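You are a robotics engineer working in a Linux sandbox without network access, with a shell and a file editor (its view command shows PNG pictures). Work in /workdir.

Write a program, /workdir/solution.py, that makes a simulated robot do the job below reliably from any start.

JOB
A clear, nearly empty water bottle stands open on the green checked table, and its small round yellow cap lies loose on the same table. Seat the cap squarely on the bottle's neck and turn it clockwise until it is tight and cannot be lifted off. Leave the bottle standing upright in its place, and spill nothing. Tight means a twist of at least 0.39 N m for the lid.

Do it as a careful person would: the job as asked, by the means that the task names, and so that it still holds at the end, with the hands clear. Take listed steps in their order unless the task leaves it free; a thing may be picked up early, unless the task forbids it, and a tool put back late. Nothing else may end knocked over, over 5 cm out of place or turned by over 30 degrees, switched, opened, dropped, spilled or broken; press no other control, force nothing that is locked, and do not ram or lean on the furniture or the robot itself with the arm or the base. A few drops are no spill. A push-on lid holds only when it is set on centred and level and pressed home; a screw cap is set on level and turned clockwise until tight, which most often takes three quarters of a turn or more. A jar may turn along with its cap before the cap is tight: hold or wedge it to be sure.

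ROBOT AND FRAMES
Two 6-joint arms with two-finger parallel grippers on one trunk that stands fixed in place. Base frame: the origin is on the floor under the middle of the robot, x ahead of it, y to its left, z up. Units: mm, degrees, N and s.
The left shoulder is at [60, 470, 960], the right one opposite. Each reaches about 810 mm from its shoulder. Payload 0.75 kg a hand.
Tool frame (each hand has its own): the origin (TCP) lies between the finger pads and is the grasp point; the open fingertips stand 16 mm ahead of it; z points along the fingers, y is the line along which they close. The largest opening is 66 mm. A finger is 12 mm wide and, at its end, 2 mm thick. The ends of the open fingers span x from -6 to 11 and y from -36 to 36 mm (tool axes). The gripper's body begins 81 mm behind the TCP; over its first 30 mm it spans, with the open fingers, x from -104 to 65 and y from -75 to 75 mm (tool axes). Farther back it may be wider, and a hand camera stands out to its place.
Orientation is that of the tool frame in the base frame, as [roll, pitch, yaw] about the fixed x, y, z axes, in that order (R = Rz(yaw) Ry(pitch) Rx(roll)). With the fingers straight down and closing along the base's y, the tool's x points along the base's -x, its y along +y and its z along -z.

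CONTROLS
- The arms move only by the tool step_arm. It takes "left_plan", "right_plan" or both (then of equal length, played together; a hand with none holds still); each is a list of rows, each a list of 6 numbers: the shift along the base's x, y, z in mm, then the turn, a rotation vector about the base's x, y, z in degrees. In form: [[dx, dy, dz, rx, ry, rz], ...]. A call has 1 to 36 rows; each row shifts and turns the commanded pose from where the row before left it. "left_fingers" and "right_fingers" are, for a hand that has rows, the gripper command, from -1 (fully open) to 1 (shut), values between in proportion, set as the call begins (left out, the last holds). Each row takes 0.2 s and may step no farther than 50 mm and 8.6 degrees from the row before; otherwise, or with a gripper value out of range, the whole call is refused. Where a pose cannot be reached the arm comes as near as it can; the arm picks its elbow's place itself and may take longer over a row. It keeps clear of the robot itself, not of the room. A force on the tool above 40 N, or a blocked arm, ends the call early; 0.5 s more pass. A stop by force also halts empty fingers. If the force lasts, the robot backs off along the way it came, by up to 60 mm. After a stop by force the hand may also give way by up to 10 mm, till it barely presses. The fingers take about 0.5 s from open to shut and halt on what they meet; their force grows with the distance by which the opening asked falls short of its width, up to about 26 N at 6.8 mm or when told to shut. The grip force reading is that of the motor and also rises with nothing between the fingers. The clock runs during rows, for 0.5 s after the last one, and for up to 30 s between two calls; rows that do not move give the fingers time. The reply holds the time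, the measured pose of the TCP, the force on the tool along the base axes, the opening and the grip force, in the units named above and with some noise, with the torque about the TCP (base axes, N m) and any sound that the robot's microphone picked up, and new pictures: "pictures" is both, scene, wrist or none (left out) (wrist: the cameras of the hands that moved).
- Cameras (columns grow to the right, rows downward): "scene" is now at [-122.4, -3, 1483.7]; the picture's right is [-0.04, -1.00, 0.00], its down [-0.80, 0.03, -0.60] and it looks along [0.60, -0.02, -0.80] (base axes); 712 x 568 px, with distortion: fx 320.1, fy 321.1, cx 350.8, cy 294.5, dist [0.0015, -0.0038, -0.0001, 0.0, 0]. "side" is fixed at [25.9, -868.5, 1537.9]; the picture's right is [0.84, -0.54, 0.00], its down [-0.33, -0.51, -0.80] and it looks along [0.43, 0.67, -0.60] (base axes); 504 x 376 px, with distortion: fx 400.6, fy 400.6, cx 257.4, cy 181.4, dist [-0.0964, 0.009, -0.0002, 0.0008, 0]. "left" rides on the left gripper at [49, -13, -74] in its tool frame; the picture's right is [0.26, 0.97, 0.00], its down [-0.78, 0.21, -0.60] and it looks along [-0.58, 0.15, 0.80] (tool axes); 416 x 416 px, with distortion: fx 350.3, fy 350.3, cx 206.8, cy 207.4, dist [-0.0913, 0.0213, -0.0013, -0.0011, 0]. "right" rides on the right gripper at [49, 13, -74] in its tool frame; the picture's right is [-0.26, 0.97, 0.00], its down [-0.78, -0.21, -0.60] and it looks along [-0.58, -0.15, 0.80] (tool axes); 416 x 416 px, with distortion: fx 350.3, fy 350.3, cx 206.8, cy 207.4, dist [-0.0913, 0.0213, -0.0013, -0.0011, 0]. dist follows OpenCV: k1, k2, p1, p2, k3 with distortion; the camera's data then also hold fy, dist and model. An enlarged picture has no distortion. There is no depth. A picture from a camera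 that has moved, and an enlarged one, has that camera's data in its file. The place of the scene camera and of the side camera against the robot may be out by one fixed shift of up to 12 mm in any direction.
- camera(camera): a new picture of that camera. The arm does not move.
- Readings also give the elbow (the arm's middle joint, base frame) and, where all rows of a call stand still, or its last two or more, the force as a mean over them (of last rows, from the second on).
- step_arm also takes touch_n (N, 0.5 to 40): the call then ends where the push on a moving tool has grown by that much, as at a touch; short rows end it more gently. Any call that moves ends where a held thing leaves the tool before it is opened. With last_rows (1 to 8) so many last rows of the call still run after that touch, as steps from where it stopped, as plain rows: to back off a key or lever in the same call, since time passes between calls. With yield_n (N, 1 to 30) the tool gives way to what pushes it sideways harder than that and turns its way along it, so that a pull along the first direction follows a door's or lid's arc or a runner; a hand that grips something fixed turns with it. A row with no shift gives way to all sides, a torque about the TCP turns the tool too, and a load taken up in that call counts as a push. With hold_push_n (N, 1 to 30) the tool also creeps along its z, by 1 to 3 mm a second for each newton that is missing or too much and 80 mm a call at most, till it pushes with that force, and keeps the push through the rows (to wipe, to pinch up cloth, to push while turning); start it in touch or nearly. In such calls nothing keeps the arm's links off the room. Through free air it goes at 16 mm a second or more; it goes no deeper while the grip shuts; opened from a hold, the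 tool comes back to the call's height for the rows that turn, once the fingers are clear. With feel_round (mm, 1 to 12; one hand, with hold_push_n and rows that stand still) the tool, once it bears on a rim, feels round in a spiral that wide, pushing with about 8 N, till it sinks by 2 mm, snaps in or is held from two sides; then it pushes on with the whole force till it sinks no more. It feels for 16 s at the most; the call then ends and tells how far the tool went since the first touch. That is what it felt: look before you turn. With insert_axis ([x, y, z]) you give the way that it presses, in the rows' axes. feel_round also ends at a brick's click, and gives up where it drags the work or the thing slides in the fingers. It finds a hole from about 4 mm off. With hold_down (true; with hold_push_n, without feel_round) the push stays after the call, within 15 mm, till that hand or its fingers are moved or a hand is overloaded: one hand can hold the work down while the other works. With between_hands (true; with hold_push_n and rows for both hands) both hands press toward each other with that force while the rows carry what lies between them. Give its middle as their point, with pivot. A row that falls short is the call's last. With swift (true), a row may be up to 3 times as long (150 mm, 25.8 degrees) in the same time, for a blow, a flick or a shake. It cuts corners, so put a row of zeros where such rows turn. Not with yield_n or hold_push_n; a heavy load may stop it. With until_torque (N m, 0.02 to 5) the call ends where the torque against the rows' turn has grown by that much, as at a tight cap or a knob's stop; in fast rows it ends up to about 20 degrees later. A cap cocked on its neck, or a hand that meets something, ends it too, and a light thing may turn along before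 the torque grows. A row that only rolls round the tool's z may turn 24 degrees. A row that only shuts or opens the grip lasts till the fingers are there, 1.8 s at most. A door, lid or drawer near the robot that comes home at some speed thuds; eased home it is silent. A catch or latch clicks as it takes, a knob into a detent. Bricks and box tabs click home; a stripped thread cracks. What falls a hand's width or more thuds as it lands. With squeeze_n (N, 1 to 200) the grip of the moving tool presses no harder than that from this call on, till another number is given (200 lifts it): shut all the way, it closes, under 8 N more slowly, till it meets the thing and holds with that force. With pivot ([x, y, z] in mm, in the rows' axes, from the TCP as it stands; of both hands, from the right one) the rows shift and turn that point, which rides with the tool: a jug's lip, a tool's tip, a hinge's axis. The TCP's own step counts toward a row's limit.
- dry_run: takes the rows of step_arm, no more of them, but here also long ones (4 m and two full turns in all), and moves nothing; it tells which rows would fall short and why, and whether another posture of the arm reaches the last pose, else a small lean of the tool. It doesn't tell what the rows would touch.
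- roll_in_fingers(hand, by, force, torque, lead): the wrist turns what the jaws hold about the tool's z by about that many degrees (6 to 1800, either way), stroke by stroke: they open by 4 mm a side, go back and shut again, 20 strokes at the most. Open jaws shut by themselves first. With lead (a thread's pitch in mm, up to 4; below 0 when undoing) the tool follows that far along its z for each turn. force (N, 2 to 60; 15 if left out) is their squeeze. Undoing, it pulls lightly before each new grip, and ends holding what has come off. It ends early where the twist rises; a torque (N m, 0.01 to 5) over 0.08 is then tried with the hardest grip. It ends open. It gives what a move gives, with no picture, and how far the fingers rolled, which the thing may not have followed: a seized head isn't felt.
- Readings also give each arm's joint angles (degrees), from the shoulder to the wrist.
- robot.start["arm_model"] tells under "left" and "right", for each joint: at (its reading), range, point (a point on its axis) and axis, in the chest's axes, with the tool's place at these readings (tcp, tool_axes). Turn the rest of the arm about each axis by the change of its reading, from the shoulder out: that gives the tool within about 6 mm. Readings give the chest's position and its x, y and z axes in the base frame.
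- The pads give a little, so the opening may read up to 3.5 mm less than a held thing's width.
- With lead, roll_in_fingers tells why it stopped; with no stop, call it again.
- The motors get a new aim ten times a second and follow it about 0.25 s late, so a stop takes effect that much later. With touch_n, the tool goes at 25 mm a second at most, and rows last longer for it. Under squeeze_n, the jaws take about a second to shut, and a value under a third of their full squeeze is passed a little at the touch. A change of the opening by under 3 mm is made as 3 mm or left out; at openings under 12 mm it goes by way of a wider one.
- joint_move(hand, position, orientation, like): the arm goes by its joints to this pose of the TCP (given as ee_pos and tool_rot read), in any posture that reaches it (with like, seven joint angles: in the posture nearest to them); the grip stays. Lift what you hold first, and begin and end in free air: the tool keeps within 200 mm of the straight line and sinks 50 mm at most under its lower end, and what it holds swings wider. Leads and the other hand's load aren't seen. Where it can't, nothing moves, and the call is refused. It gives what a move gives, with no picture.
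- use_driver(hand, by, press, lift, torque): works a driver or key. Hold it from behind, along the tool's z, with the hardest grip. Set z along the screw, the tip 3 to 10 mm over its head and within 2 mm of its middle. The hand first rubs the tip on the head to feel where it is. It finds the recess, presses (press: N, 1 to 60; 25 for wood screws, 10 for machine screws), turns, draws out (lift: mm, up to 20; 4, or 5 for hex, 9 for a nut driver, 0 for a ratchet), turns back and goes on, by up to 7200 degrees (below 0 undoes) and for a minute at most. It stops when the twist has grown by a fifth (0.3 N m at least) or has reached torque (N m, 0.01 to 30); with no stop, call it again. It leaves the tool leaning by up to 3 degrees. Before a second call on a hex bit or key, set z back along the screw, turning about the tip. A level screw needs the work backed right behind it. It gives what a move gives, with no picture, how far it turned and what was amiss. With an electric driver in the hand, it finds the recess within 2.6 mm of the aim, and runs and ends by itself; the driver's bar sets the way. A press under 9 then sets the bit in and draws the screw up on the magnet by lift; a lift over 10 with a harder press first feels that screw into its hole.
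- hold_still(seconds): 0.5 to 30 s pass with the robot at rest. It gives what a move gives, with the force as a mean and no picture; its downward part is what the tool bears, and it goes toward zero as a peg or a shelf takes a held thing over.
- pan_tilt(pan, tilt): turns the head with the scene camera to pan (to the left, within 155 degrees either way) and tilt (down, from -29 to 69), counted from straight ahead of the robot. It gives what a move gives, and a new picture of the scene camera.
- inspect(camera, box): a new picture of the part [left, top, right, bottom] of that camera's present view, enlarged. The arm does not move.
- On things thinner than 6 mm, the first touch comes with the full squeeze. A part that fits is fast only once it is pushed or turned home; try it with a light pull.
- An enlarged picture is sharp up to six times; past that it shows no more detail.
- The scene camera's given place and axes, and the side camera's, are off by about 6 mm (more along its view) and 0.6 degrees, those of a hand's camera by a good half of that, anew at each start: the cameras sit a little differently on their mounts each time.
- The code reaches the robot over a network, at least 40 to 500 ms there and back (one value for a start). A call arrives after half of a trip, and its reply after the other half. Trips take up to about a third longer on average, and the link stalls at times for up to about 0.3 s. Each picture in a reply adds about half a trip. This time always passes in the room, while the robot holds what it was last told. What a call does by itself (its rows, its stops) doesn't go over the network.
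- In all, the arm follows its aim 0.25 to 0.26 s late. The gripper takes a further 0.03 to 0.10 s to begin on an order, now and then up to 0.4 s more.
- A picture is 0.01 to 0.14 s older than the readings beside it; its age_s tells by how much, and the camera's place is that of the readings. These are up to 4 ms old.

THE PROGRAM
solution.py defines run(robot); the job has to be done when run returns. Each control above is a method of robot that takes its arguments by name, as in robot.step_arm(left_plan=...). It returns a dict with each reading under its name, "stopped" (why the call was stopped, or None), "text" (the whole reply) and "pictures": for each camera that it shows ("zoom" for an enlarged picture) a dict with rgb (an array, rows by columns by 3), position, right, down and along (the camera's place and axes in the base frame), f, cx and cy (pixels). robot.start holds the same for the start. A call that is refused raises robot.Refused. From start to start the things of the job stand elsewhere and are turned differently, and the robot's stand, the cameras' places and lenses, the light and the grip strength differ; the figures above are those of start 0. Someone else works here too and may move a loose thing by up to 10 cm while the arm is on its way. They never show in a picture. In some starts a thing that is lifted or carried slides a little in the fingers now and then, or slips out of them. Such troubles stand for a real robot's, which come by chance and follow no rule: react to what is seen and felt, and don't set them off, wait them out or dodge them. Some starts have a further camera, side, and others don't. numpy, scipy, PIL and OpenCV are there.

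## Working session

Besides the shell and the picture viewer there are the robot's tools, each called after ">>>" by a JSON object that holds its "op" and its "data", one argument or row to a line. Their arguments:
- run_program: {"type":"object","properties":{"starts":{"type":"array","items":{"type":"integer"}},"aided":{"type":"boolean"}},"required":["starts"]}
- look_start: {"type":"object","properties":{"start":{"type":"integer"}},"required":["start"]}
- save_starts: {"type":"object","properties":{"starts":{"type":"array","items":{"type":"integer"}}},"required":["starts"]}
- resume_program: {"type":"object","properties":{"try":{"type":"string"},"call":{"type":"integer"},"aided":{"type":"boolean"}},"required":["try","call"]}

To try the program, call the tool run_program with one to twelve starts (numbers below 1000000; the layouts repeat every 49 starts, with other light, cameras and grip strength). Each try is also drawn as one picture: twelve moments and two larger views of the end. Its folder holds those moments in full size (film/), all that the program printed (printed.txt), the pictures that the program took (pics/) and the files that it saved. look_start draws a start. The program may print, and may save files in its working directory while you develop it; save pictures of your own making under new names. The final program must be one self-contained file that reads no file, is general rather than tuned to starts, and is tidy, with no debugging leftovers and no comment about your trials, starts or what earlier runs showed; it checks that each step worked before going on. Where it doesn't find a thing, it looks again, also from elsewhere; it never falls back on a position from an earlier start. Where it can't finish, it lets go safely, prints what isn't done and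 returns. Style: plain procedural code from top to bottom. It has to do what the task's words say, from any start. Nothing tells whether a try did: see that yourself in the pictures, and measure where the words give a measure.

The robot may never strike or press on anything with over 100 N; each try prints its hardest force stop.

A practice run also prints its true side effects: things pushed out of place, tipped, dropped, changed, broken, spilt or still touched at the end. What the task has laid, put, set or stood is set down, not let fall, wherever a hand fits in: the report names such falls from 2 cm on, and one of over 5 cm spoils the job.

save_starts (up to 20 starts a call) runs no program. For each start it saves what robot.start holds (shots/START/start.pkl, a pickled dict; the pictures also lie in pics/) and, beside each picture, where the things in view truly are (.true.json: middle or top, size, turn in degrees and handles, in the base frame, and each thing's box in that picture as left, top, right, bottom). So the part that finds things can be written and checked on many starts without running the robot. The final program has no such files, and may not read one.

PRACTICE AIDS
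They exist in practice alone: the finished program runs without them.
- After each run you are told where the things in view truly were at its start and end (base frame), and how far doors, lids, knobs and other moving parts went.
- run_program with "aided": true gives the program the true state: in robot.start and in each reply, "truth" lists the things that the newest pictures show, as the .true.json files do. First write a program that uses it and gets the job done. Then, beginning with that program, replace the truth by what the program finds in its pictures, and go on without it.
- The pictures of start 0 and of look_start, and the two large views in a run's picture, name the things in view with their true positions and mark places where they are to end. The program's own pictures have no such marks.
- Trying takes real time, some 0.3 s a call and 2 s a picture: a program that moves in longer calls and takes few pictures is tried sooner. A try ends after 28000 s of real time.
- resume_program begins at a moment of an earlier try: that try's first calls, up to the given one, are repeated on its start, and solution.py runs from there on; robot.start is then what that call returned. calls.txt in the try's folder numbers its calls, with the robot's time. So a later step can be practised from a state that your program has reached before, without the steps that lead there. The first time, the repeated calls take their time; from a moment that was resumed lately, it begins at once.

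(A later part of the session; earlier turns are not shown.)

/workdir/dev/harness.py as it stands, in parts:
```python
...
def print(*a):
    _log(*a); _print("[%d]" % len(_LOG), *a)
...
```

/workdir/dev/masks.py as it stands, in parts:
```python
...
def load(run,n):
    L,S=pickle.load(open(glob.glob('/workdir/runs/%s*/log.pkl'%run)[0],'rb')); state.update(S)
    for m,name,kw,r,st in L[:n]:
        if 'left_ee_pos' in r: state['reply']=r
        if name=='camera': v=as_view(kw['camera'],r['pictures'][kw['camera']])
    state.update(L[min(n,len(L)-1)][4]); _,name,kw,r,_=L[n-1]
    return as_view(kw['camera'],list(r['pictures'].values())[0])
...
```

```bash
cd /workdir && cat dev/job.py
```

```text
# ---------------------------------------------------------------- steps for either hand

def park(hand):
    if hand == "left":
        go(hand, np.array([330.0, 420.0, 1100.0]), fingers_down(0))
    else:
        go(hand, np.array([420.0, -400.0, 1100.0]), fingers_level(75))


def let_go(hand):
    """Open the hand, draw it straight back from whatever it is near, and park it."""
    set_fingers(hand, 66.0)
    position, axes = pose(hand)
    if position[2] < 1020.0:
        position = position - 90.0 * axes[:, 2]
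        go(hand, position, axes, pace=15.0)
        if hand == "right":
            go(hand, np.r_[position[:2], 1080.0], axes)
    park(hand)


def holds(hand):
    return 18.0 < reading(hand, "opening") < 62.0 and reading(hand, "grasp_force") > 8.0


def locate(shape, height):
    """Look for a thing with the head, then with the free left hand from above. Gives its place or None."""
    for pan, tilt in ((0, 48), (10, 42), (-10, 54)):
        call("pan_tilt", pan=pan, tilt=tilt)
        place = search("scene", shape, height)
        if place is not None:
            return place
    if not holds("left"):
        for x, y, yaw in ((300, 300, -50), (480, 330, -90), (260, 140, -20)):
            go("left", np.array([x, y, 1100.0]), fingers_down(yaw))
            calibrate_lean("left", snap("left"))
            place = search("left", shape, height)
            if place is not None:
                break
        park("left")
    return place


def grip(hand, shape, place, axes, standoffs, part=0):
    """Close in on the cap or the neck, measuring it anew at each stop, and shut the fingers on it."""
    in_hand, way_out = (CAP_GRIP, 0.0 * UP) if hand == "left" else (NECK_GRIP, 0.22 * UP)
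    for stop in range(len(standoffs) + 5):
        back = standoffs[stop] if stop < len(standoffs) else 0.0
        go(hand, place - axes @ in_hand + back * (way_out - axes[:, 2]), axes, 4.0 if back else 1.3, 15.0)
        place = look(hand, shape, place, 20.0, part)
        if place is None:
            raise Setback("the thing before the %s hand is not where it was" % hand)
        position, now_axes = pose(hand)
        miss = abs((place - position) @ now_axes - in_hand).max()
        note("in hand", (place - position) @ now_axes)
        if miss < 1.8:
            break
    if miss > 4.0:
        raise Setback("the %s hand does not settle round the thing" % hand)
    bear_down(hand, 0.0)
    set_fingers(hand, 40.0)
    if not 24.0 < set_fingers(hand, 0.0) < 38.0:
        raise Setback("the %s hand has missed its grip" % hand)
    return place


def set_down(hand):
    """Lower the hand until the table stops what it holds, take the push off again, and open it."""
    position, axes = pose(hand)
    go(hand, position - 5.0 * UP, axes)
    # Until the hand has begun to sink, a stall may be the joints' slack instead of the table.
    push, enough, forces = 0.0, 27.0, []
    while push < enough and (len(forces) < 2 or forces[-1] < np.median(forces[:-1]) + 14.0):
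        if len(forces) > 16:
            raise Setback("the %s hand does not find the table" % hand)
        height = pose(hand)[0][2]
        if step(hand, [[0, 0, -2.0, 0, 0, 0]] * 3 + [STILL])["stopped"]:
            push = 0.0
            break
        sunk = height - pose(hand)[0][2]
        push, enough = (6.0 - sunk, 9.0) if sunk > 3.5 else (push + 6.0 - sunk, enough)
        forces.append(reading(hand, "force")[2])
    step(hand, [[0, 0, min(push, 14.0) / 2, 0, 0, 0]] * 2)
    set_fingers(hand, 66.0)


# ---------------------------------------------------------------- the bottle

def bottle_yaw(ring):
    """The direction from which the right arm takes the bottle most easily."""
    def strain(yaw):
        axes = fingers_level(yaw)
        total = 0.2 * abs(yaw - WORK_YAW)
        for position in (ring - 15.0 * UP, ring - 150.0 * axes[:, 2]):
            joints = joint_angles("right", position, axes)
            total += max(abs(wrist_reach("right", position, axes) - 440.0) - 140.0, 0.0)
            total += 5.0 * max(abs(joints[3] - 100.0) - 60.0, 0.0) + 5.0 * max(joints[4] - 110.0, 0.0)
        return total

    return min(range(40, 125, 5), key=strain)


def hand_yaw():
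    forward = pose("right")[1][:, 2]
    return np.degrees(np.arctan2(forward[1], forward[0]))


def bottle_shape():
    return CAPPED if state["cap"] in ("started", "tight") else RING


def grip_neck(axes, standoffs=()):
    state["ring"] = grip("right", bottle_shape(), state["ring"], axes, standoffs)
    bear_down("right", 0.7)


def free_right_hand():
    if holds("right"):
        set_down("right")
    let_go("right")


def take_bottle():
    """Find the bottle wherever it stands now and grip its neck."""
    for lead_in in (80.0, 65.0, 95.0, 50.0, 80.0):
        seen = locate(bottle_shape(), RING_Z)
        if seen is None:
            raise CannotFinish("the bottle is not to be seen standing on the table")
        try:
            axes = fingers_level(bottle_yaw(seen))
            go("right", seen - 150.0 * axes[:, 2] + 140.0 * UP, axes)
            for height in (85.0, 40.0, 120.0):
                go("right", seen - 150.0 * axes[:, 2] + height * UP, axes)
                ring = look("right", bottle_shape(), seen, 65.0)
                if ring is not None:
                    state["ring"] = ring
                    return grip_neck(axes, (lead_in, 35.0))
            raise Setback("the bottle is not where the head saw it")
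        except Setback as trouble:
            print("Taking the bottle again:", trouble)
            let_go("right")
    raise CannotFinish("the bottle could not be gripped")


def neck_in_hand():
    """Where the ring is seen in the right hand (tool axes), and in the room."""
    position, axes = pose("right")
    ring = look("right", bottle_shape(), position + axes @ NECK_GRIP, 29.0)
    if ring is None:
        raise Setback("the bottle's neck is not between the fingers")
    position, axes = pose("right")
    return (ring - position) @ axes, ring


def carry_bottle(spot, yaw):
    """Carry the bottle low over the table in short legs, watching that it does not slide, and stand it on a spot."""
    for _ in range(6):
        try:
            position, axes = pose("right")
            start, start_yaw = position + axes @ NECK_GRIP + CARRY_HEIGHT * UP, hand_yaw()
            way, gripped = np.r_[spot - start[:2], 0.0], reading("right", "opening")
            for share in np.r_[np.linspace(0.0, 1.0, int(np.linalg.norm(way) / 40.0) + 2), 1.0]:
                axes = fingers_level(start_yaw + share * (yaw - start_yaw))
                go("right", start + share * way - axes @ NECK_GRIP, axes, 6.0 if share < 1.0 else 4.0, 12.0)
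                if abs(reading("right", "opening") - gripped) > 3.0 or neck_in_hand()[0][0] < NECK_GRIP[0] - 8.0:
                    raise Setback("the bottle has slid in the fingers")
            set_down("right")
            state["ring"] = neck_in_hand()[1]
            return
        except Setback as trouble:
            print("Carrying the bottle again:", trouble)
            free_right_hand()
            take_bottle()
    raise CannotFinish("the bottle could not be carried")


def move_bottle(spot, yaw, rise=0.0):
    """Stand the bottle on a spot and hold it there by the neck, the fingers pointing up by rise."""
    for _ in range(3):
        carry_bottle(spot, yaw)
        try:
            grip_neck(fingers_level(yaw, rise))
            return
        except Setback as trouble:
            print("Taking the bottle again:", trouble)
            let_go("right")
            take_bottle()
    raise CannotFinish("the bottle could not be held where it was put")


def at_work_spot():
    return np.linalg.norm(state["ring"][:2] - WORK_SPOT - state["skew"]) < 25.0 and abs(hand_yaw() - WORK_YAW) < 8.0


def grip_shoulder():
    """Shift the grip down to the bottle's wider shoulder, where it holds against the twist."""
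    if reading("right", "opening") < 40.0:
        position, axes = pose("right")
        set_fingers("right", 66.0)
        go("right", position - 29.5 * UP, axes, 6.0, 6.0)
        if not 40.0 < set_fingers("right", 0.0) < 63.0:
            raise CannotFinish("the right hand has missed the bottle's shoulder")
        bear_down("right", 1.3)


# ---------------------------------------------------------------- picking up the cap

def cap_axes(cap):
    """The most upright way for the left hand to reach the cap, and its tilt."""
    outward = cap - SHOULDER["left"]
    for tilt in (0, 8, 16, 24, 32, 40):
        axes = fingers_down(np.degrees(np.arctan2(outward[1], outward[0])), tilt)
        if wrist_reach("left", cap - axes @ CAP_GRIP, axes) < 588.0:
            return axes, tilt
    raise CannotFinish("the cap lies out of reach")


def lay_cap_down(axes):
    """Lay the held cap on a free spot, where the left hand can take it squarely."""
    position, now_axes = pose("left")
    if position[2] > RING_Z:
        go("left", np.r_[position[:2], 1060.0], now_axes, pace=15.0)
        go("left", np.r_[CAP_SPOT, 1060.0], axes)
    for height, pace in ((120.0, 30.0), (30.0, 15.0)):
        go("left", np.r_[CAP_SPOT, CAP_Z + height] - axes @ CAP_GRIP, axes, 6.0, pace)
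    set_down("left")


def free_left_hand():
    """Leave the cap on the neck if it is on its thread, else on the table, and take the hand away."""
    if state["cap"] == "held":
        state["cap"] = "loose"
        if holds("left"):
            try:
                lay_cap_down(fingers_down(0))
            except Setback as trouble:
                print("Laying the cap down:", trouble)
    let_go("left")


def take_cap_from_bottle():
    """Pick up a cap that has been left lying on the bottle's mouth. Tells whether it was there."""
    mouth = state["ring"] + np.r_[-state["skew"], CAP_ON_RIM]
    go("left", mouth + [-25.0, 0.0, 90.0], fingers_down(0))
    cap = look("left", CAP, mouth, 45.0, part=1)
    if cap is None:
        park("left")
        return False
    grip("left", CAP, cap, fingers_down(0), (50.0, 20.0), part=1)
    state["cap"] = "held"
    go("left", cap + 80.0 * UP, fingers_down(0), pace=10.0)
    return True


def take_cap():
    """Find the cap, stand the bottle aside if it is in the way, and pick the cap up level."""
    while state["cap"] == "loose":
        cap = locate(CAP, CAP_Z)
        if cap is None and at_work_spot() and take_cap_from_bottle():
            return
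        if cap is None or cap[1] - state["ring"][1] + state["skew"][1] < 200.0:
            aside = np.array([440.0, -200.0 if cap is None else min(cap[1] - 240.0, -100.0)]) + state["skew"]
            move_bottle(aside, bottle_yaw(np.r_[aside, RING_Z]))
            cap = locate(CAP, CAP_Z)
        if cap is None:
            raise CannotFinish("the cap is not to be seen on the table")
        axes = cap_axes(cap)[0]
        go("left", cap - 120.0 * axes[:, 2], axes)
        cap = look("left", CAP, cap, 50.0)
        if cap is None:
            raise Setback("the cap is not where the head saw it")
        axes, tilt = cap_axes(cap)
        cap = grip("left", CAP, cap + 0.1 * tilt * UP, axes, (60.0, 25.0))
        state["cap"] = "held"
        go("left", cap - 120.0 * axes[:, 2], axes, pace=15.0)
        if tilt:
            lay_cap_down(axes)
            state["cap"] = "loose"
            let_go("left")
    go("left", np.array([380.0, 300.0, 1060.0]), fingers_down(0))


# ---------------------------------------------------------------- seating the cap

def cap_place():
    position, axes = pose("left")
    return position + axes @ CAP_GRIP


def check_cap_held():
    if not holds("left"):
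        raise Setback("the cap has left the fingers")


def lower_anew(shift, swing=np.zeros(3)):
    """Rise and come down on the same path every time, so that friction acts alike, but shifted and turned."""
    position, axes = read_pose("left")
    aim = position + axes @ CAP_GRIP + shift - turn(swing) @ axes @ CAP_GRIP
    rise, resting = np.array([1.0, -2.5, -2.0, 1.2, 4.5, 1.2]), np.array([1, 1, 0, 1, 0, 1])
    change = (joint_angles("left", aim, turn(swing) @ axes) - joint_angles("left", position, axes)
              - resting * lead_of("left"))
    slack, shares = resting * np.sign(rise) * FRICTION_BAND, 0.78 ** np.arange(12)
    changes = [rise / 2] * 2 + [change / 2] * 2 + list(-np.outer(shares / shares.sum(), rise + slack))
    stopped = step("left", joint_rows("left", changes + [STILL] * 2 + [slack]))["stopped"]
    state["lead"]["left"] = (np.zeros(6), 0.0)
    if stopped:
        raise Setback("the left arm was " + stopped)


def hover_over_neck(ring_by_head):
    """Look past the held cap at the neck and bring the cap over it. Gives the ring as the left hand sees it."""
    axes = fingers_down(0)
    for vantage in ((-29, -84, 170), (0, -55, 150), (-50, -110, 170), (10, -100, 150), (-30, -50, 150)):
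        go("left", ring_by_head - axes @ vantage, axes, 8.0)
        ring = look("left", RING, ring_by_head, 75.0)
        if ring is not None:
            break
    else:
        raise Setback("the left hand's camera does not show the neck")
    go("left", ring - axes @ [0.0, -45.0, 75.0], axes, 6.0)
    closer = look("left", RING, ring, 30.0)
    ring = ring if closer is None else closer
    go("left", ring + (CAP_ON_RIM + 18.0) * UP - axes @ CAP_GRIP, axes, 6.0, 10.0)
    return ring


def press_cap_on(ring):
    """Lower the cap straight down. If the rim stops it short of the thread, lift it again and tell so."""
    descent = 0.0
    for depth in ((cap_place() - ring)[2] - CAP_ON_THREAD + 2.0, 4.0, 4.0):
        step("left", [[0, 0, -depth / 10, 0, 0, 0]] * 10 + [STILL] * 2)
        descent += depth
        note("above seat", round((cap_place() - ring)[2] - CAP_ON_THREAD, 1))
        check_cap_held()
        if (cap_place() - ring)[2] < CAP_ON_THREAD + 2.0:
            return True
    step("left", [[0, 0, descent / 4, 0, 0, 0]] * 4)
    lower_anew(np.zeros(3))
    return False


def seat_cap():
    """Centre and level the cap over the rim by sight, and lower it until it rests on the thread."""
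    check_cap_held()
    ring_by_head = locate(RING, RING_Z)
    if ring_by_head is None:
        raise Setback("the head does not see the neck")
    ring = hover_over_neck(ring_by_head)
    hover, tolerance, unseen, misses = HOVER, 0.6, 0, 0
    for above in (4.0, 1.0):
        lower_anew(ring + hover + above * UP - cap_place())
    for _ in range(30):
        check_cap_held()
        sight = cap_over_neck(ring_by_head, cap_place() - ring)
        if sight is None or sight[0][2] > hover[2] + 4.0:
            unseen += 1
            if unseen > 5:
                raise Setback("the cameras do not show the cap over the neck")
            lower_anew(-4.0 * UP)
            continue
        offset, tilt = sight
        ring = cap_place() - offset
        if abs(turn_vector(turn(-tilt) @ pose("left")[1] @ fingers_down(0).T)[1]) > 10.0:
            raise Setback("the cap sits askew in the fingers")
        level = np.linalg.norm(tilt) < 3.0
        if np.hypot(*(offset - hover)[:2]) > tolerance or not level or abs(offset[2] - hover[2]) > 3.0:
            lower_anew(0.7 * (hover - offset), -0.75 * tilt * (not level))
            tolerance += 0.03
        elif press_cap_on(ring):
            return
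        else:
            misses += 1
            hover = HOVER + turn([0, 0, 137.0 * misses]) @ [0.0, -0.45 * np.sqrt(misses), 0.0]
    raise Setback("the cap does not go onto the neck")


# ---------------------------------------------------------------- turning the cap

def twist():
    """The torque that the left wrist puts on the cap, clockwise from above."""
    return -read_pose("left")[1][:, 2] @ reading("left", "moment")


def wrist_roll():
    return reading("left", "joint angles")[6]


def turn_cap(angle, pace, rise=0.0, **options):
    """Turn the left hand clockwise about the upright through the cap. Tells how far it went."""
    before = wrist_roll()
    count = int(np.ceil(abs(angle) / pace))
    row = np.r_[rise * UP, -angle * state["lean"]["left"].T @ UP] / count
    step("left", [row] * count + [STILL] * 2, pivot=(read_pose("left")[1] @ CAP_GRIP).tolist(), **options)
    return before - wrist_roll()


def regrip_cap():
    """Let go of the cap on the neck, turn the hand back and grip the cap squarely."""
    grip_shoulder()
    cap = cap_place()
    for _ in range(3):
        try:
            set_fingers("left", 66.0)
            go("left", pose("left")[0] + 12.0 * UP, pose("left")[1], 7.0)
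            turn_cap(wrist_roll() - 40.5, 8.0)
            grip("left", CAP, cap, fingers_down(0), (8.0,), part=1)
            return
        except Setback as trouble:
            print("Gripping the cap again:", trouble)
    raise CannotFinish("the cap could not be gripped again on the neck")


def cap_is_fast():
    """Pull lightly at the cap and see whether the hands stay as far apart as they were."""
    gap = pose("left")[0][2] - pose("right")[0][2]
    step("left", [[0, 0, 3.0, 0, 0, 0]] * 7 + [STILL] * 2)
    note("pull", round(pose("left")[0][2] - pose("right")[0][2] - gap, 1))
    if pose("left")[0][2] - pose("right")[0][2] > gap + 6.0:
        return False
    step("left", [[0, 0, -3.0, 0, 0, 0]] * 7 + [STILL] * 2)
    return True


def tighten_cap(running):
    """Twist the cap in small steps until it is well past tight or something slips. Tells the twist reached."""
    grip_shoulder()
    twists = [0.0]
    while len(twists) < 20 and max(twists) < 1.45 * TIGHT and np.argmax(twists) >= len(twists) - 4:
        turn_cap(2.5, 1.3)
        twists.append(twist() - running)
        note("twist", round(twists[-1], 2))
    turn_cap(-2.0, 1.0)
    return np.mean(sorted(twists)[-2:])


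def screw_cap_on():
    """Turn the seated cap, stroke by stroke, until it is tight. Tells its twist."""
    turned, running, most, tries = 0.0, [], 0.0, 0
    while turned < 1100.0 and tries < 4:
        if wrist_roll() < -105.0 or not holds("left"):
            regrip_cap()
        went = turn_cap(55.0, 5.0, hold_push_n=5, until_torque=0.2)
        turned += went
        note("turned", round(turned), "twist", round(twist(), 2))
        if not state["reply"]["stopped"]:
            state["cap"] = "started"
            running.append(twist())
        elif turned > 150.0 and running:
            most, tries = max(most, tighten_cap(np.median(running))), tries + 1
            if most > 1.3 * TIGHT:
                break
            regrip_cap()
        elif went < 20.0:
            turn_cap(-turned - 10.0, 5.0, rise=10.0)
            if holds("left") and cap_is_fast():
                raise CannotFinish("the cap has jammed on the neck")
            state["cap"] = "held"
            raise Setback("the cap caught askew on the thread")
    if most < TIGHT:
        raise CannotFinish("the cap's twist reached only %.2f N m" % most)
    if not cap_is_fast():
        raise CannotFinish("the cap lifts off")
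    state["cap"] = "tight"
    return most


# ---------------------------------------------------------------- the job

def get_ready():
    """Take both hands out of the head's view and calibrate their cameras."""
    park("left")
    go("right", np.array([430.0, -430.0, 1100.0]), fingers_down(-90))
    for hand in SHOULDER:
        calibrate_mount(hand, snap(hand))
    park("right")


def cap_the_bottle():
    """Pick up the cap, bring the bottle where both hands reach it, and screw the cap on."""
    for _ in range(8):
        try:
            take_cap()
            if not at_work_spot():
                move_bottle(WORK_SPOT + state["skew"], WORK_YAW, 8.0)
            seat_cap()
            print("The cap is tight, with %.2f N m." % screw_cap_on())
            return
        except Setback as trouble:
            print("Taking the cap again:", trouble)
            free_left_hand()
    raise CannotFinish("the cap could not be put on")


def put_bottle_back():
    """Stand the bottle where it was taken from, turned as it was."""
    if state["home"] is not None and np.linalg.norm(state["ring"][:2] - state["home"]) > 8.0:
        try:
            if not holds("right"):
                raise Setback("the right hand is empty")
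            if reading("right", "opening") > 40.0:
                set_down("right")
                grip_neck(fingers_level(WORK_YAW))
        except Setback as trouble:
            print("Taking the bottle again:", trouble)
            let_go("right")
            take_bottle()
        carry_bottle(state["home"], state["home_yaw"])


def check_result():
    place = None if state["cap"] != "tight" else locate(CAPPED, RING_Z)
    if place is None:
        raise CannotFinish("no tightly capped bottle is seen standing on the table")
    if np.linalg.norm(place[:2] + state["skew"] - state["home"]) > 35.0:
        raise CannotFinish("the bottle is not back in its place")
    print("The capped bottle stands in its place.")


def do_the_job():
    get_ready()
    take_bottle()
    # The right arm reads places a little off from where the head sees them: that is its skew.
    by_head = locate(RING, RING_Z)
    skew = np.zeros(2) if by_head is None else (state["ring"] - by_head)[:2]
    state.update(home=state["ring"][:2], home_yaw=hand_yaw(), skew=skew)
    cap_the_bottle()


def run(robot):
    state.update(robot=robot, reply=robot.start, gain={}, cap="loose", home=None,
                 lean={hand: np.eye(3) for hand in SHOULDER}, mount={hand: np.zeros(3) for hand in SHOULDER},
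                 lead={hand: (np.zeros(6), 0.0) for hand in SHOULDER}, brightest={hand: 0.0 for hand in SHOULDER})
    for part in (do_the_job, free_left_hand, put_bottle_back, free_right_hand, check_result):
        try:
            part()
        except (Setback, CannotFinish, robot.Refused) as trouble:
            print("Not done:", trouble)
```

```bash
cd /workdir && cat dev/harness.py b.sh v.sh t.sh dev/sum.py dev/restore.py; ls; ls dev
```

```text
# ======================= development harness (not part of the final program)
import pickle as _pickle, time as _time
np.set_printoptions(precision=1, suppress=True, linewidth=170)
_LOG = []
_OUT = []
_print = print
def _log(*a):
    _OUT.append(" ".join(str(v) for v in a))
def print(*a):
    _log(*a); _print("[%d]" % len(_LOG), *a)
def note(*a):
    _log("   ", *a)
class _Spy:
    def __init__(s, robot):
        s._r = robot; s.start = robot.start; s.Refused = robot.Refused; s.n = 0
    def __getattr__(s, name):
        f = getattr(s._r, name)
        def g(**kw):
            r = f(**kw); s.n += 1
            _LOG.append((s.n, name, kw, r, {k: _pickle.loads(_pickle.dumps(state.get(k))) for k in ("lean", "mount", "ring", "cap", "lead")}))
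            t = ""
            for th in r.get("truth") or []:
                if th["name"] in ("water bottle", "lid"):
                    t += " | %s %s y%s t%s" % (th["name"][-6:], [int(v) for v in th["centre"]], th.get("yaw"), th.get("tilt"))
            if name in ("camera", "inspect", "pan_tilt"):
                _log("%3d %s %s" % (s.n, name, list(kw.values())))
            else:
                h = "left" if "left_plan" in kw or kw.get("hand") == "left" else "right"
                o = {k: v for k, v in kw.items() if not k.endswith("plan") and k not in ("squeeze_n", "pivot")}
                snd = [l for l in r["text"].split("\n") if "sound" in l or "hear" in l]
                _log("%3d %5.1f %s %s q7 %s F %s M %s op %s/%s %s %s %s%s" % (s.n, r["clock"], h[0].upper(), r[h + "_ee_pos"], r[h + "_joint angles"][6], r[h + "_force"], r[h + "_moment"], r[h + "_opening"], r[h + "_grasp_force"], o or "", (r["stopped"] or "")[:110], snd or "", t))
            return r
        return g
_run = run
def run(robot):
    try:
        _run(_Spy(robot))
    finally:
        open("full.txt", "w").write("\n".join(_OUT))
        _pickle.dump((_LOG, {k: v for k, v in state.items() if k not in ("robot", "cloth")}), open("log.pkl", "wb"))
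#!/bin/sh
cd /workdir; cat "$@" dev/harness.py > solution.py; python3 -m py_compile solution.py
#!/bin/sh
# v.sh run from to : compact view of the log
cd /workdir; f=$(ls -d runs/$1*)/full.txt
awk -v a=${2:-0} -v b=${3:-9999} '/^ *[0-9]+ /{n=$1} n>=a&&n<=b' $f | grep -v "${4:-^    fit\|^    lean\|^    mount\|camera \[\|inspect \[}" | sed 's/ M \[[^]]*\]//; s/{.right_fingers.*}//; s/{.left_fingers.*}//; s/{.hold_push.*}//; s/  */ /g; s/\.0 t/ t/g; s/, /,/g' | cut -c1-200
#!/bin/sh
# t.sh "run n n" "run n" ... : tile pictures from several runs in one row/column
cd /workdir; i=0; F=""
for a in "$@"; do i=$((i+1)); O=t$i python3 dev/pic.py $a; F="$F my/t$i.png"; done
python3 - $F <<'P'
import cv2,sys,numpy as np
ims=[cv2.imread(f) for f in sys.argv[1:]]
rows=[];cur=[]
for im in ims:
    if cur and (sum(i.shape[1] for i in cur)+im.shape[1]>1700 or im.shape[0]!=cur[0].shape[0]): rows.append(np.hstack(cur));cur=[]
    cur.append(im)
rows.append(np.hstack(cur)); W=max(r.shape[1] for r in rows)
cv2.imwrite('my/a.png',np.vstack([np.pad(r,((0,0),(0,W-r.shape[1]),(0,0))) for r in rows]))
P
"""sum.py run : one compact summary per start"""
import pickle,sys,glob,re,numpy as np
for d in sorted(sum([glob.glob('/workdir/runs/%s*'%a) for a in sys.argv[1:]],[])):
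    try: T=open(d+'/full.txt').read().split('\n'); L,S=pickle.load(open(d+'/log.pkl','rb'))
    except Exception as e: print(d,e); continue
    s=''
    for l in T:
        l=l.strip()
        if l.startswith('cap over neck'):
            v=[float(x) for x in re.findall(r'-?\d+\.?\d*',l)]; s+=' (%.1f,%.1f,%.0f,t%.0f,s%.1f)'%tuple(v[:5])
        elif l.startswith('above seat'): s+=' S'+l.split()[-1]
        elif l.startswith('turned'): s+=' T'+l.split()[1]
        elif l.startswith('twist'): s+=' '+l.split()[-1].replace('0.','.')
        elif l.startswith('pull'): s+=' P'+l.split()[-1]
    tilt=0;high=0;stops=[]
    for n,name,kw,r,st in L:
        for t in r.get('truth') or []:
            if t['name']=='water bottle': tilt=max(tilt,t['tilt']); high=max(high,t['centre'][2]-856)
        if r.get('stopped') and 'until_torque' not in kw: stops.append('%d:%s'%(n,r['stopped'][:70]))
        snd=[l for l in (r.get('text') or '').split('\n') if re.search('sound|heard|microphone',l)]
        if snd: stops.append('%d:%s'%(n,snd[0][:60]))
    g=[max(r.get(h+'_grasp_force',0) for _,_,_,r,_ in L) for h in ('left','right')]
    print(d.split('/')[-1],'grip',g,'skew',np.round(S.get('skew',0)),'tilt',tilt,'lift',high,stops or '','\n  ',s)

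def restore(robot, run, call_no=None):
    import pickle
    L, S = pickle.load(open("/workdir/runs/%s/log.pkl" % run, "rb"))
    state.update(S); state.update(robot=robot)
    for n, name, kw, r, st in L:
        if call_no is not None and n > call_no: break
        state.update(st)
        if "left_ee_pos" in r: state["reply"] = r
        if name == "camera" and kw["camera"] == "scene" and "cloth" not in state: as_view("scene", r["pictures"]["scene"])
        if name == "inspect" and "cloth" not in state:
            state["cloth"] = map_cloth(as_view("scene", r["pictures"]["zoom"]))
    state["lead"] = {h: v if isinstance(v, tuple) else (v, state["reply"]["clock"] - 3) for h, v in state["lead"].items()}
def truth(name):
    return [t for t in state["reply"]["truth"] if t["name"] == name][0]
def fine(n, d=-1.0):
    out = []
    for k in range(n):
        r = step("left", [[0, 0, 0, 0, 0, d]] * 2 + [STILL] * 3)
        out.append("%.1f L %.2f R %.2f lid %s z %s bottle %s t%s rel %s %s" % (r["left_joint angles"][6], r["left_moment"][2], r["right_moment"][2], truth("lid")["yaw"], truth("lid")["centre"][2], truth("water bottle")["yaw"], truth("water bottle")["tilt"], truth("lid")["yaw"] - truth("water bottle")["yaw"], r["text"].split("head pan")[1][20:].replace("\n", " ")[:80]))
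    print("\n".join(out))
__pycache__
b.sh
dev
my
pics
runs
shots
solution.py
start0
t.sh
v.sh
base.py
caphold.py
carry.py
cases.py
core.py
core_old.py
core_v1.py
e1.py
e2.py
e20.py
e21.py
e22.py
e23.py
e24.py
e25.py
e26.py
e27.py
e3.py
e30.py
harness.py
hitmap.py
job.py
job1.py
job2.py
masks.py
off.py
offneck.py
pic.py
reg.py
restore.py
showcase.py
slides.py
sum.py
tight.py
tile.py
vis.py
```

```bash
cd /workdir && cat dev/slides.py; python3 dev/slides.py 030; python3 dev/slides.py 029; ./v.sh 030_start121 80 100
```

```text
import pickle,sys,glob,numpy as np
for d in sorted(sum([glob.glob('/workdir/runs/%s*'%a) for a in sys.argv[1:]],[])):
    L,S=pickle.load(open(d+'/log.pkl','rb')); s=''; prev=None; aloft=0; way=0; mt=0
    for n,name,kw,r,st in L:
        if name=='step_arm':
            b=[t for t in r.get('truth') or [] if t['name']=='water bottle']
            if b: mt=max(mt,b[0]['tilt'])
            if b and 15<r['right_opening']<38:
                b=b[0]; v=(r['right_ee_pos'][2]-b['centre'][2],b['tilt'],r['right_opening'],b['centre'][2]-856,r['clock'],np.array(r['right_ee_pos']))
                if prev is not None and (v[3]>3 or prev[3]>3): aloft+=v[4]-prev[4]; way+=np.linalg.norm(v[5]-prev[5])
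                if prev is not None and (abs(v[0]-prev[0])>4 or abs(v[2]-prev[2])>1): s+=' | %d %.0fs %.0fmm: d%+.0f z%d>%d t%d o%.0f>%.0f'%(n,aloft,way,v[0]-prev[0],prev[3],v[3],v[1],prev[2],v[2])
                prev=v
            else: prev=None
    print(d.split('/')[-1],'grip %.0f aloft %.0fs %.0fmm maxtilt %d'%(max(r.get('right_grasp_force',0) for _,_,_,r,_ in L),aloft,way,mt),s)
030_start10 grip 34 aloft 103s 728mm maxtilt 5  | 106 30s 179mm: d+29 z23>1 t2 o29>21 | 294 66s 471mm: d+10 z1>4 t3 o28>28
030_start116 grip 34 aloft 103s 741mm maxtilt 3  | 222 70s 595mm: d+8 z22>16 t3 o30>25 | 263 81s 657mm: d+7 z18>15 t3 o29>24
030_start117 grip 30 aloft 90s 926mm maxtilt 3  | 138 51s 598mm: d+2 z15>12 t2 o31>29 | 272 81s 897mm: d+2 z30>30 t2 o31>29
030_start118 grip 33 aloft 99s 739mm maxtilt 5  | 263 58s 503mm: d+6 z28>23 t3 o28>24 | 309 76s 630mm: d+4 z25>21 t1 o30>27
030_start119 grip 31 aloft 112s 856mm maxtilt 2 
030_start120 grip 32 aloft 57s 531mm maxtilt 2 
030_start121 grip 30 aloft 136s 810mm maxtilt 5  | 40 0s 0mm: d+19 z1>1 t0 o30>23 | 85 9s 61mm: d+28 z24>1 t1 o28>24 | 342 99s 624mm: d+4 z29>9 t5 o28>25 | 406 136s 810mm: d+2 z13>3 t1 o28>26
030_start122 grip 34 aloft 63s 680mm maxtilt 3 
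030_start123 grip 34 aloft 130s 1194mm maxtilt 3  | 43 8s 20mm: d+19 z18>1 t2 o29>23 | 94 13s 78mm: d+24 z20>4 t1 o30>23 | 143 25s 220mm: d+6 z29>25 t1 o28>25 | 236 48s 371mm: d+18 z1>1 t1 o30>24 | 285 58s 539mm: d+4 z19>15 t1 o29>26 | 334 71s 718mm: d+2 z22>18 t1 o30>28 | 458 84s 782mm: d+22 z1>0 t0 o28>28 | 515 97s 983mm: d+8 z26>12 t3 o29>24 | 557 104s 1042mm: d+6 z17>22 t0 o29>25 | 602 112s 1082mm: d+7 z1>10 t1 o29>25
030_start124 grip 34 aloft 102s 674mm maxtilt 5  | 199 49s 335mm: d+14 z1>2 t4 o28>27 | 250 49s 335mm: d+14 z1>2 t5 o29>26
030_start125 grip 32 aloft 93s 744mm maxtilt 4  | 243 59s 480mm: d+11 z1>1 t0 o31>26
030_start126 grip 34 aloft 108s 722mm maxtilt 2 
029_start1 grip 30 aloft 98s 653mm maxtilt 2 
029_start10 grip 34 aloft 102s 743mm maxtilt 13  | 120 41s 350mm: d+8 z19>9 t1 o29>25 | 277 57s 448mm: d+10 z1>1 t1 o30>26 | 336 64s 465mm: d+16 z1>3 t6 o30>28
029_start12 grip 34 aloft 66s 601mm maxtilt 2 
029_start13 grip 34 aloft 74s 591mm maxtilt 2  | 78 0s 0mm: d+15 z1>1 t1 o30>22
029_start14 grip 32 aloft 93s 770mm maxtilt 2  | 99 28s 200mm: d+15 z1>1 t2 o32>26 | 138 33s 255mm: d+22 z16>1 t1 o31>21
029_start15 grip 34 aloft 80s 584mm maxtilt 2 
029_start16 grip 34 aloft 117s 707mm maxtilt 2 
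029_start17 grip 32 aloft 115s 868mm maxtilt 8  | 247 54s 411mm: d+14 z1>2 t5 o32>27 | 293 62s 506mm: d+31 z25>1 t3 o31>30 | 345 70s 565mm: d+12 z16>13 t7 o29>28
029_start3 grip 34 aloft 81s 749mm maxtilt 3  | 261 58s 548mm: d+15 z1>1 t0 o32>28
029_start31 grip 28 aloft 81s 671mm maxtilt 3 
029_start32 grip 30 aloft 72s 823mm maxtilt 5 
029_start7 grip 31 aloft 74s 709mm maxtilt 2 
 82 131.9 R [394.7,-109.6,947.3] q7 28.3 F [-2.1,1.3,-10.0] op 28.2/29.2 | bottle [410,-117,880] y-3 t1 | lid [450,100,756] y-90 t0
 85 135.4 R [402.9,-130.1,952.4] q7 30.8 F [-9.6,-1.1,5.7] op 24.3/28.5 | bottle [417,-133,857] y0 t1 | lid [450,100,756] y-90 t0
 86 137.0 R [403.0,-129.8,952.2] q7 30.9 F [-8.8,-3.1,11.5] op 24.3/29.2 | bottle [417,-133,857] y1 t1 | lid [450,100,756] y-90 t0
 87 138.7 R [403.4,-129.9,952.1] q7 30.9 F [3.0,3.5,12.5] op 24.3/29.4 | bottle [417,-133,857] y0 t1 | lid [450,100,756] y-90 t0
 88 140.2 R [405.4,-130.3,952.2] q7 30.4 F [7.3,2.6,14.1] op 24.3/28.7 | bottle [418,-133,857] y0 t1 | lid [450,100,756] y-90 t0
 89 141.8 R [403.9,-130.2,951.5] q7 30.5 F [4.1,3.6,17.4] op 24.0/29.1 | bottle [418,-133,857] y0 t1 | lid [450,100,756] y-90 t0
Carrying the bottle again: the bottle has slid in the fingers
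 90 143.4 R [403.9,-130.3,951.2] q7 29.7 F [-1.5,2.6,23.9] op 24.0/29.4 | bottle [418,-133,857] y0 t1 | lid [450,100,756] y-90 t0
 91 145.2 R [404.1,-130.4,949.7] q7 28.8 F [-6.0,-0.2,27.6] op 23.7/29.4 | bottle [418,-134,857] y-1 t1 | lid [450,100,756] y-90 t0
 92 147.1 R [404.4,-130.4,947.9] q7 28.2 F [-10.4,-1.4,30.8] op 23.4/28.9 | bottle [418,-134,857] y-1 t1 | lid [450,100,756] y-90 t0
 93 148.9 R [405.1,-130.1,946.9] q7 27.6 F [-12.8,-2.3,36.0] op 23.4/28.7 | bottle [419,-134,857] y-1 t1 | lid [450,100,756] y-90 t0
 94 150.8 R [405.1,-128.7,944.0] q7 27.6 F [0.1,1.2,0.6] op 23.0/28.9 stopped in row 4 (right hand): the force on the tool passed its limit at 40 N (the readings are from after the | bottle [420,-135,
 95 152.2 R [405.1,-128.7,944.0] q7 27.6 F [0.3,0.6,-0.1] op 23.0/28.5 | bottle [420,-135,857] y-1 t1 | lid [450,100,756] y-90 t0
 96 154.4 R [404.8,-128.8,943.8] q7 27.6 F [-1.6,0.6,0.3] op 65.9/0.1 | bottle [419,-133,856] y-1 t0 | lid [450,100,756] y-90 t0
 97 156.3 R [404.9,-128.8,943.8] q7 27.6 F [-1.6,0.5,-0.4] op 65.9/0.0 | bottle [419,-133,856] y-1 t0 | lid [450,100,756] y-90 t0
 98 159.1 R [396.7,-217.5,942.0] q7 25.3 F [10.8,2.7,-11.1] op 65.9/0.1 | bottle [419,-133,856] y-1 t0 | lid [450,100,756] y-90 t0
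 99 161.5 R [401.6,-218.2,1082.5] q7 51.8 F [1.2,0.1,-9.5] op 65.9/0.0 | bottle [419,-133,856] y-1 t0
100 164.3 R [422.4,-403.3,1107.9] q7 58.5 F [-7.6,4.8,-0.7] op 65.9/0.1 | bottle [419,-133,856] y-1 t0
```

```bash
cd /workdir && for s in 116 118; do echo == $s; grep -n -B6 -A8 "    pull" runs/030_start$s/full.txt | cut -c1-220; done
```

```text
== 116
276-170 253.9 L [422.3, 142.0, 974.6] q7 -62.4 F [-7.0, 5.3, -0.7] M [0.05, -0.01, 0.52] op 30.4/33.3    | bottle [425, 146, 857] y-88.0 t0 | lid [425, 146, 960] y42.0 t0
277-    twist 0.46
278-171 255.5 L [421.9, 142.3, 974.7] q7 -64.2 F [-13.2, 9.4, -1.6] M [-0.18, -0.49, 0.77] op 30.4/33.4    | bottle [424, 146, 857] y-88.0 t0 | lid [425, 146, 960] y40.0 t0
279-    twist 0.64
280-172 257.2 L [422.0, 142.3, 974.8] q7 -64.2 F [-6.8, 5.0, 0.1] M [0.06, -0.12, 0.34] op 30.4/33.0    | bottle [424, 146, 857] y-88.0 t0 | lid [425, 146, 960] y40.0 t0
281-173 259.8 L [421.7, 142.9, 988.1] q7 -64.1 F [-16.5, 15.1, -15.3] M [-0.36, -0.37, 0.11] op 30.4/33.0    | bottle [423, 148, 870] y-89.0 t1 | lid [424, 147, 974] y40.0 t1
282:    pull 5.1
283-174 262.4 L [424.1, 141.0, 976.6] q7 -64.6 F [10.5, -6.2, 8.4] M [0.37, 0.26, -0.06] op 30.4/32.3    | bottle [426, 145, 859] y-89.0 t0 | lid [427, 145, 962] y40.0 t0
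284-The cap is tight, with 0.59 N m.
285-175 264.5 L [423.4, 141.2, 974.4] q7 -64.9 F [8.4, -5.5, 4.7] M [0.3, 0.19, 0.02] op 66.0/0.1 {'left_fingers': -1.0}   | bottle [426, 145, 858] y-89.0 t0 | lid [426, 145, 962] y40.0 t0
286-176 267.2 L [425.4, 144.0, 1062.3] q7 -62.7 F [-19.2, 14.8, -11.5] M [-0.15, -0.34, 0.02] op 66.0/0.1    | bottle [425, 145, 858] y-89.0 t0 | lid [426, 145, 962] y40.0 t0
287-177 272.1 L [330.5, 422.1, 1104.8] q7 8.6 F [12.3, -2.9, 6.6] M [0.06, -0.33, 0.0] op 66.0/0.0    | bottle [425, 145, 858] y-89.0 t0 | lid [425, 145, 961] y40.0 t0
288-178 273.5 R [418.7, 145.5, 884.1] q7 20.3 F [-10.0, -15.3, 9.5] M [-0.42, 0.11, -0.07] op 55.7/32.3    | bottle [425, 146, 856] y-89.0 t0 | lid [425, 146, 960] y40.0 t0
289-179 275.1 R [418.9, 145.9, 884.2] q7 20.2 F [-11.4, -16.8, 11.8] M [-0.45, 0.15, -0.04] op 55.5/31.9    | bottle [426, 146, 857] y-89.0 t0 | lid [426, 146, 960] y40.0 t0
290-180 276.9 R [419.3, 146.5, 884.2] q7 19.5 F [-9.1, -13.9, 12.0] M [-0.41, 0.13, -0.05] op 55.5/31.9    | bottle [426, 147, 857] y-89.0 t0 | lid [426, 147, 960] y40.0 t0
== 118
343-216 302.6 L [421.0, 147.2, 971.5] q7 -55.8 F [-6.9, 4.2, -0.3] M [-0.14, -0.39, 0.63] op 30.6/31.7    | bottle [422, 150, 857] y144.0 t0 | lid [422, 150, 960] y50.0 t0
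344-    twist 0.56
345-217 304.1 L [421.0, 147.4, 971.6] q7 -57.5 F [-11.7, 10.5, -2.0] M [-0.46, -0.5, 0.72] op 30.6/32.1    | bottle [422, 150, 857] y144.0 t0 | lid [422, 150, 960] y48.0 t0
346-    twist 0.64
347-218 305.6 L [421.1, 147.3, 971.6] q7 -57.4 F [-3.9, 1.3, 1.1] M [0.03, -0.19, 0.34] op 30.6/32.2    | bottle [422, 150, 857] y144.0 t0 | lid [422, 150, 960] y48.0 t0
348-219 308.7 L [420.1, 148.4, 985.3] q7 -57.9 F [-14.0, 12.2, -13.9] M [-0.39, -0.45, 0.08] op 30.6/32.0    | bottle [421, 152, 870] y143.0 t1 | lid [421, 151, 974] y48.0 t1
349:    pull 4.9
350-220 311.8 L [422.1, 147.8, 973.7] q7 -58.1 F [8.6, -7.9, 5.9] M [0.35, 0.27, 0.09] op 30.6/32.6    | bottle [424, 150, 859] y143.0 t0 | lid [423, 150, 962] y48.0 t0
351-The cap is tight, with 0.60 N m.
352-221 313.8 L [422.1, 147.6, 973.3] q7 -58.5 F [7.3, -7.0, 4.4] M [0.37, 0.31, 0.01] op 65.5/0.1 {'left_fingers': -1.0}   | bottle [424, 150, 858] y143.0 t0 | lid [423, 150, 962] y48.0 t0
353-222 316.1 L [423.6, 149.0, 1059.4] q7 -57.7 F [-17.8, 14.4, -11.8] M [-0.27, -0.42, 0.0] op 65.5/0.1    | bottle [423, 150, 858] y143.0 t0 | lid [423, 150, 961] y48.0 t0
354-223 320.7 L [329.9, 419.7, 1103.6] q7 9.0 F [12.3, -2.9, 5.3] M [-0.15, -0.37, -0.08] op 65.5/0.1    | bottle [423, 150, 857] y143.0 t0 | lid [422, 151, 961] y48.0 t0
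355-224 322.1 R [422.6, 149.4, 899.4] q7 21.5 F [-12.5, -18.4, 10.3] M [-0.53, 0.2, -0.09] op 50.5/29.4    | bottle [423, 151, 857] y143.0 t0 | lid [422, 151, 960] y48.0 t0
356-225 323.7 R [423.1, 149.9, 899.6] q7 21.4 F [-12.7, -17.1, 12.8] M [-0.49, 0.26, -0.04] op 50.5/29.1    | bottle [423, 151, 857] y143.0 t0 | lid [423, 152, 960] y48.0 t0
357-226 325.2 R [423.6, 150.9, 900.0] q7 21.3 F [-12.3, -17.4, 13.4] M [-0.38, 0.28, -0.06] op 50.5/29.0    | bottle [424, 152, 857] y144.0 t1 | lid [424, 154, 960] y48.0 t1
```

```bash
cd /workdir && cat > dev/fz.py <<'E'
import pickle,sys,glob,numpy as np
np.set_printoptions(precision=1,suppress=True,linewidth=200)
air=[];rel=[];free={'left':[],'right':[]};pull=[]
for d in sorted(sum([glob.glob('/workdir/runs/%s*'%a) for a in sys.argv[1:]],[])):
    L,S=pickle.load(open(d+'/log.pkl','rb')); prev=None; hist=[]
    for n,name,kw,r,st in L:
        if name!='step_arm': continue
        h='left' if 'left_plan' in kw else 'right'
        b=[t for t in r.get('truth') or [] if t['name']=='water bottle']
        if h=='right' and b and 15<r['right_opening']<38 and b[0]['centre'][2]>860: air.append(r['right_force'][2])
        if r[h+'_opening']>64: free[h].append(r[h+'_force'][2])
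        if h=='right' and kw.get('right_fingers')==-1.0 and prev and prev['right_opening']<60 and len(hist)>3:
            rel.append((d[-12:],n,[x for x in hist[-6:]]))
        if h=='left' and len(kw['left_plan'])==9 and kw['left_plan'][0][2]==3.0:
            pull.append([r['left_ee_pos'][2]-prev['left_ee_pos'][2],r['right_ee_pos'][2]-prev['right_ee_pos'][2],r['right_opening']-prev['right_opening'],r['left_force'][2],r['right_force'][2]-prev['right_force'][2]])
        if h=='right': hist.append((round(r['right_force'][2]),int(b[0]['centre'][2]-856) if b else None))
        prev=r
print('air',len(air),np.percentile(air,[0,1,50,90,99,100]))
for h in free: print(h,len(free[h]),np.percentile(free[h],[0,1,50,90,99,100]))
print(np.array(pull).T)
mx=[max(f for f,_ in x[2]) for x in rel]; print('max F before release',np.percentile(mx,[0,10,50,90,100]))
for x in rel[:25]: print(x)
E
python3 dev/fz.py 029 030
```

```text
air 967 [-13.8 -12.7   1.7   5.    6.2   7.2]
left 469 [-14.2 -12.7   1.7   6.5  10.   12.8]
right 1394 [-12.6 -11.6  -0.7   6.3   8.7  10. ]
[[ 12.   11.9  11.9  12.9  11.8  11.9  13.7  13.   13.2  13.3  13.2  13.4  12.3  13.3  13.   13.7  12.   13.3  12.   12.4  12.6  13.9  12.7  12.7]
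 [ 11.6  11.6  12.   13.   12.   12.1  13.7  13.   13.   13.9  11.6  13.3  12.4   8.2  13.1   8.8  11.7  13.4  12.4  12.1  12.4  14.2  12.4  12.8]
 [ -0.2  -0.3   0.   -0.2   0.    0.    0.    0.    0.   -0.2   1.5   0.    0.    3.4   0.    3.4   0.    0.    0.    0.    0.    0.   -0.2   0. ]
 [-16.3 -15.6 -17.4 -16.9 -15.5 -17.8 -17.  -18.1 -15.5 -17.5 -11.2 -17.6 -18.  -15.3 -16.2 -13.9 -17.1 -17.7 -17.  -17.8 -16.9 -15.6 -15.7 -17.4]
 [  5.5   6.2   4.6   5.4   5.8   5.5   5.8   5.3   5.5   4.9   5.9   6.6   6.4   5.5   5.    3.2   5.1   5.8   5.2   5.1   7.1   7.    6.9   5.2]]
max F before release [ 0.  6. 12. 18. 37.]
('s/029_start1', 71, [(5, 14), (5, 7), (7, 1), (8, 1), (13, 1), (-6, 1)])
('s/029_start1', 152, [(4, 19), (4, 14), (4, 5), (6, 1), (8, 1), (0, 1)])
('s/029_start1', 212, [(8, 0), (7, 0), (0, 0), (2, 0), (1, 1), (1, 1)])
('s/029_start1', 251, [(-6, 1), (1, 1), (11, 1), (12, 1), (14, 1), (-3, 1)])
('s/029_start1', 299, [(4, 12), (5, 7), (5, 1), (8, 1), (10, 0), (-1, 0)])
('/029_start10', 64, [(6, 14), (6, 9), (6, 3), (8, 1), (13, 1), (1, 1)])
('/029_start10', 125, [(3, 19), (4, 9), (6, 2), (8, 1), (9, 1), (0, 1)])
('/029_start10', 178, [(5, 11), (5, 6), (5, 1), (8, 1), (8, 1), (-1, 1)])
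('/029_start10', 223, [(6, 0), (6, 0), (1, 0), (-2, 0), (2, 1), (4, 1)])
('/029_start10', 260, [(7, 1), (4, 0), (10, 1), (11, 1), (13, 1), (-2, 1)])
('/029_start10', 283, [(-11, 1), (-10, 8), (1, 11), (4, 13), (6, 8), (-2, 7)])
('/029_start10', 343, [(0, 1), (-10, 3), (1, 4), (5, 4), (7, 2), (0, 2)])
('/029_start10', 447, [(6, 13), (6, 7), (7, 2), (10, 2), (13, 1), (-1, 1)])
('/029_start12', 113, [(4, 12), (5, 6), (6, 1), (8, 1), (11, 1), (-1, 1)])
('/029_start12', 193, [(4, 0), (3, 0), (3, 0), (2, 0), (4, 1), (5, 0)])
('/029_start12', 229, [(0, 1), (5, 1), (10, 1), (12, 1), (13, 1), (-2, 1)])
('/029_start12', 278, [(6, 15), (6, 10), (5, 4), (8, 1), (11, 1), (0, 1)])
('/029_start13', 83, [(0, 1), (-6, 1), (4, 1), (10, 1), (14, 1), (-1, 1)])
('/029_start13', 148, [(-10, 22), (-12, 23), (1, 25), (2, 23), (4, 22), (-2, 20)])
('/029_start13', 203, [(8, 0), (7, 0), (0, 0), (1, 0), (0, 1), (4, 1)])
('/029_start13', 238, [(1, 1), (5, 1), (10, 1), (12, 1), (13, 1), (-2, 1)])
('/029_start13', 293, [(6, 16), (7, 10), (6, 3), (9, 1), (12, 1), (-2, 1)])
('/029_start14', 65, [(5, 12), (6, 6), (6, 1), (10, 1), (15, 1), (-2, 1)])
('/029_start14', 104, [(3, 1), (-4, 1), (9, 1), (13, 1), (17, 1), (3, 1)])
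('/029_start14', 143, [(-11, 16), (3, 1), (9, 1), (12, 1), (15, 1), (1, 1)])
```

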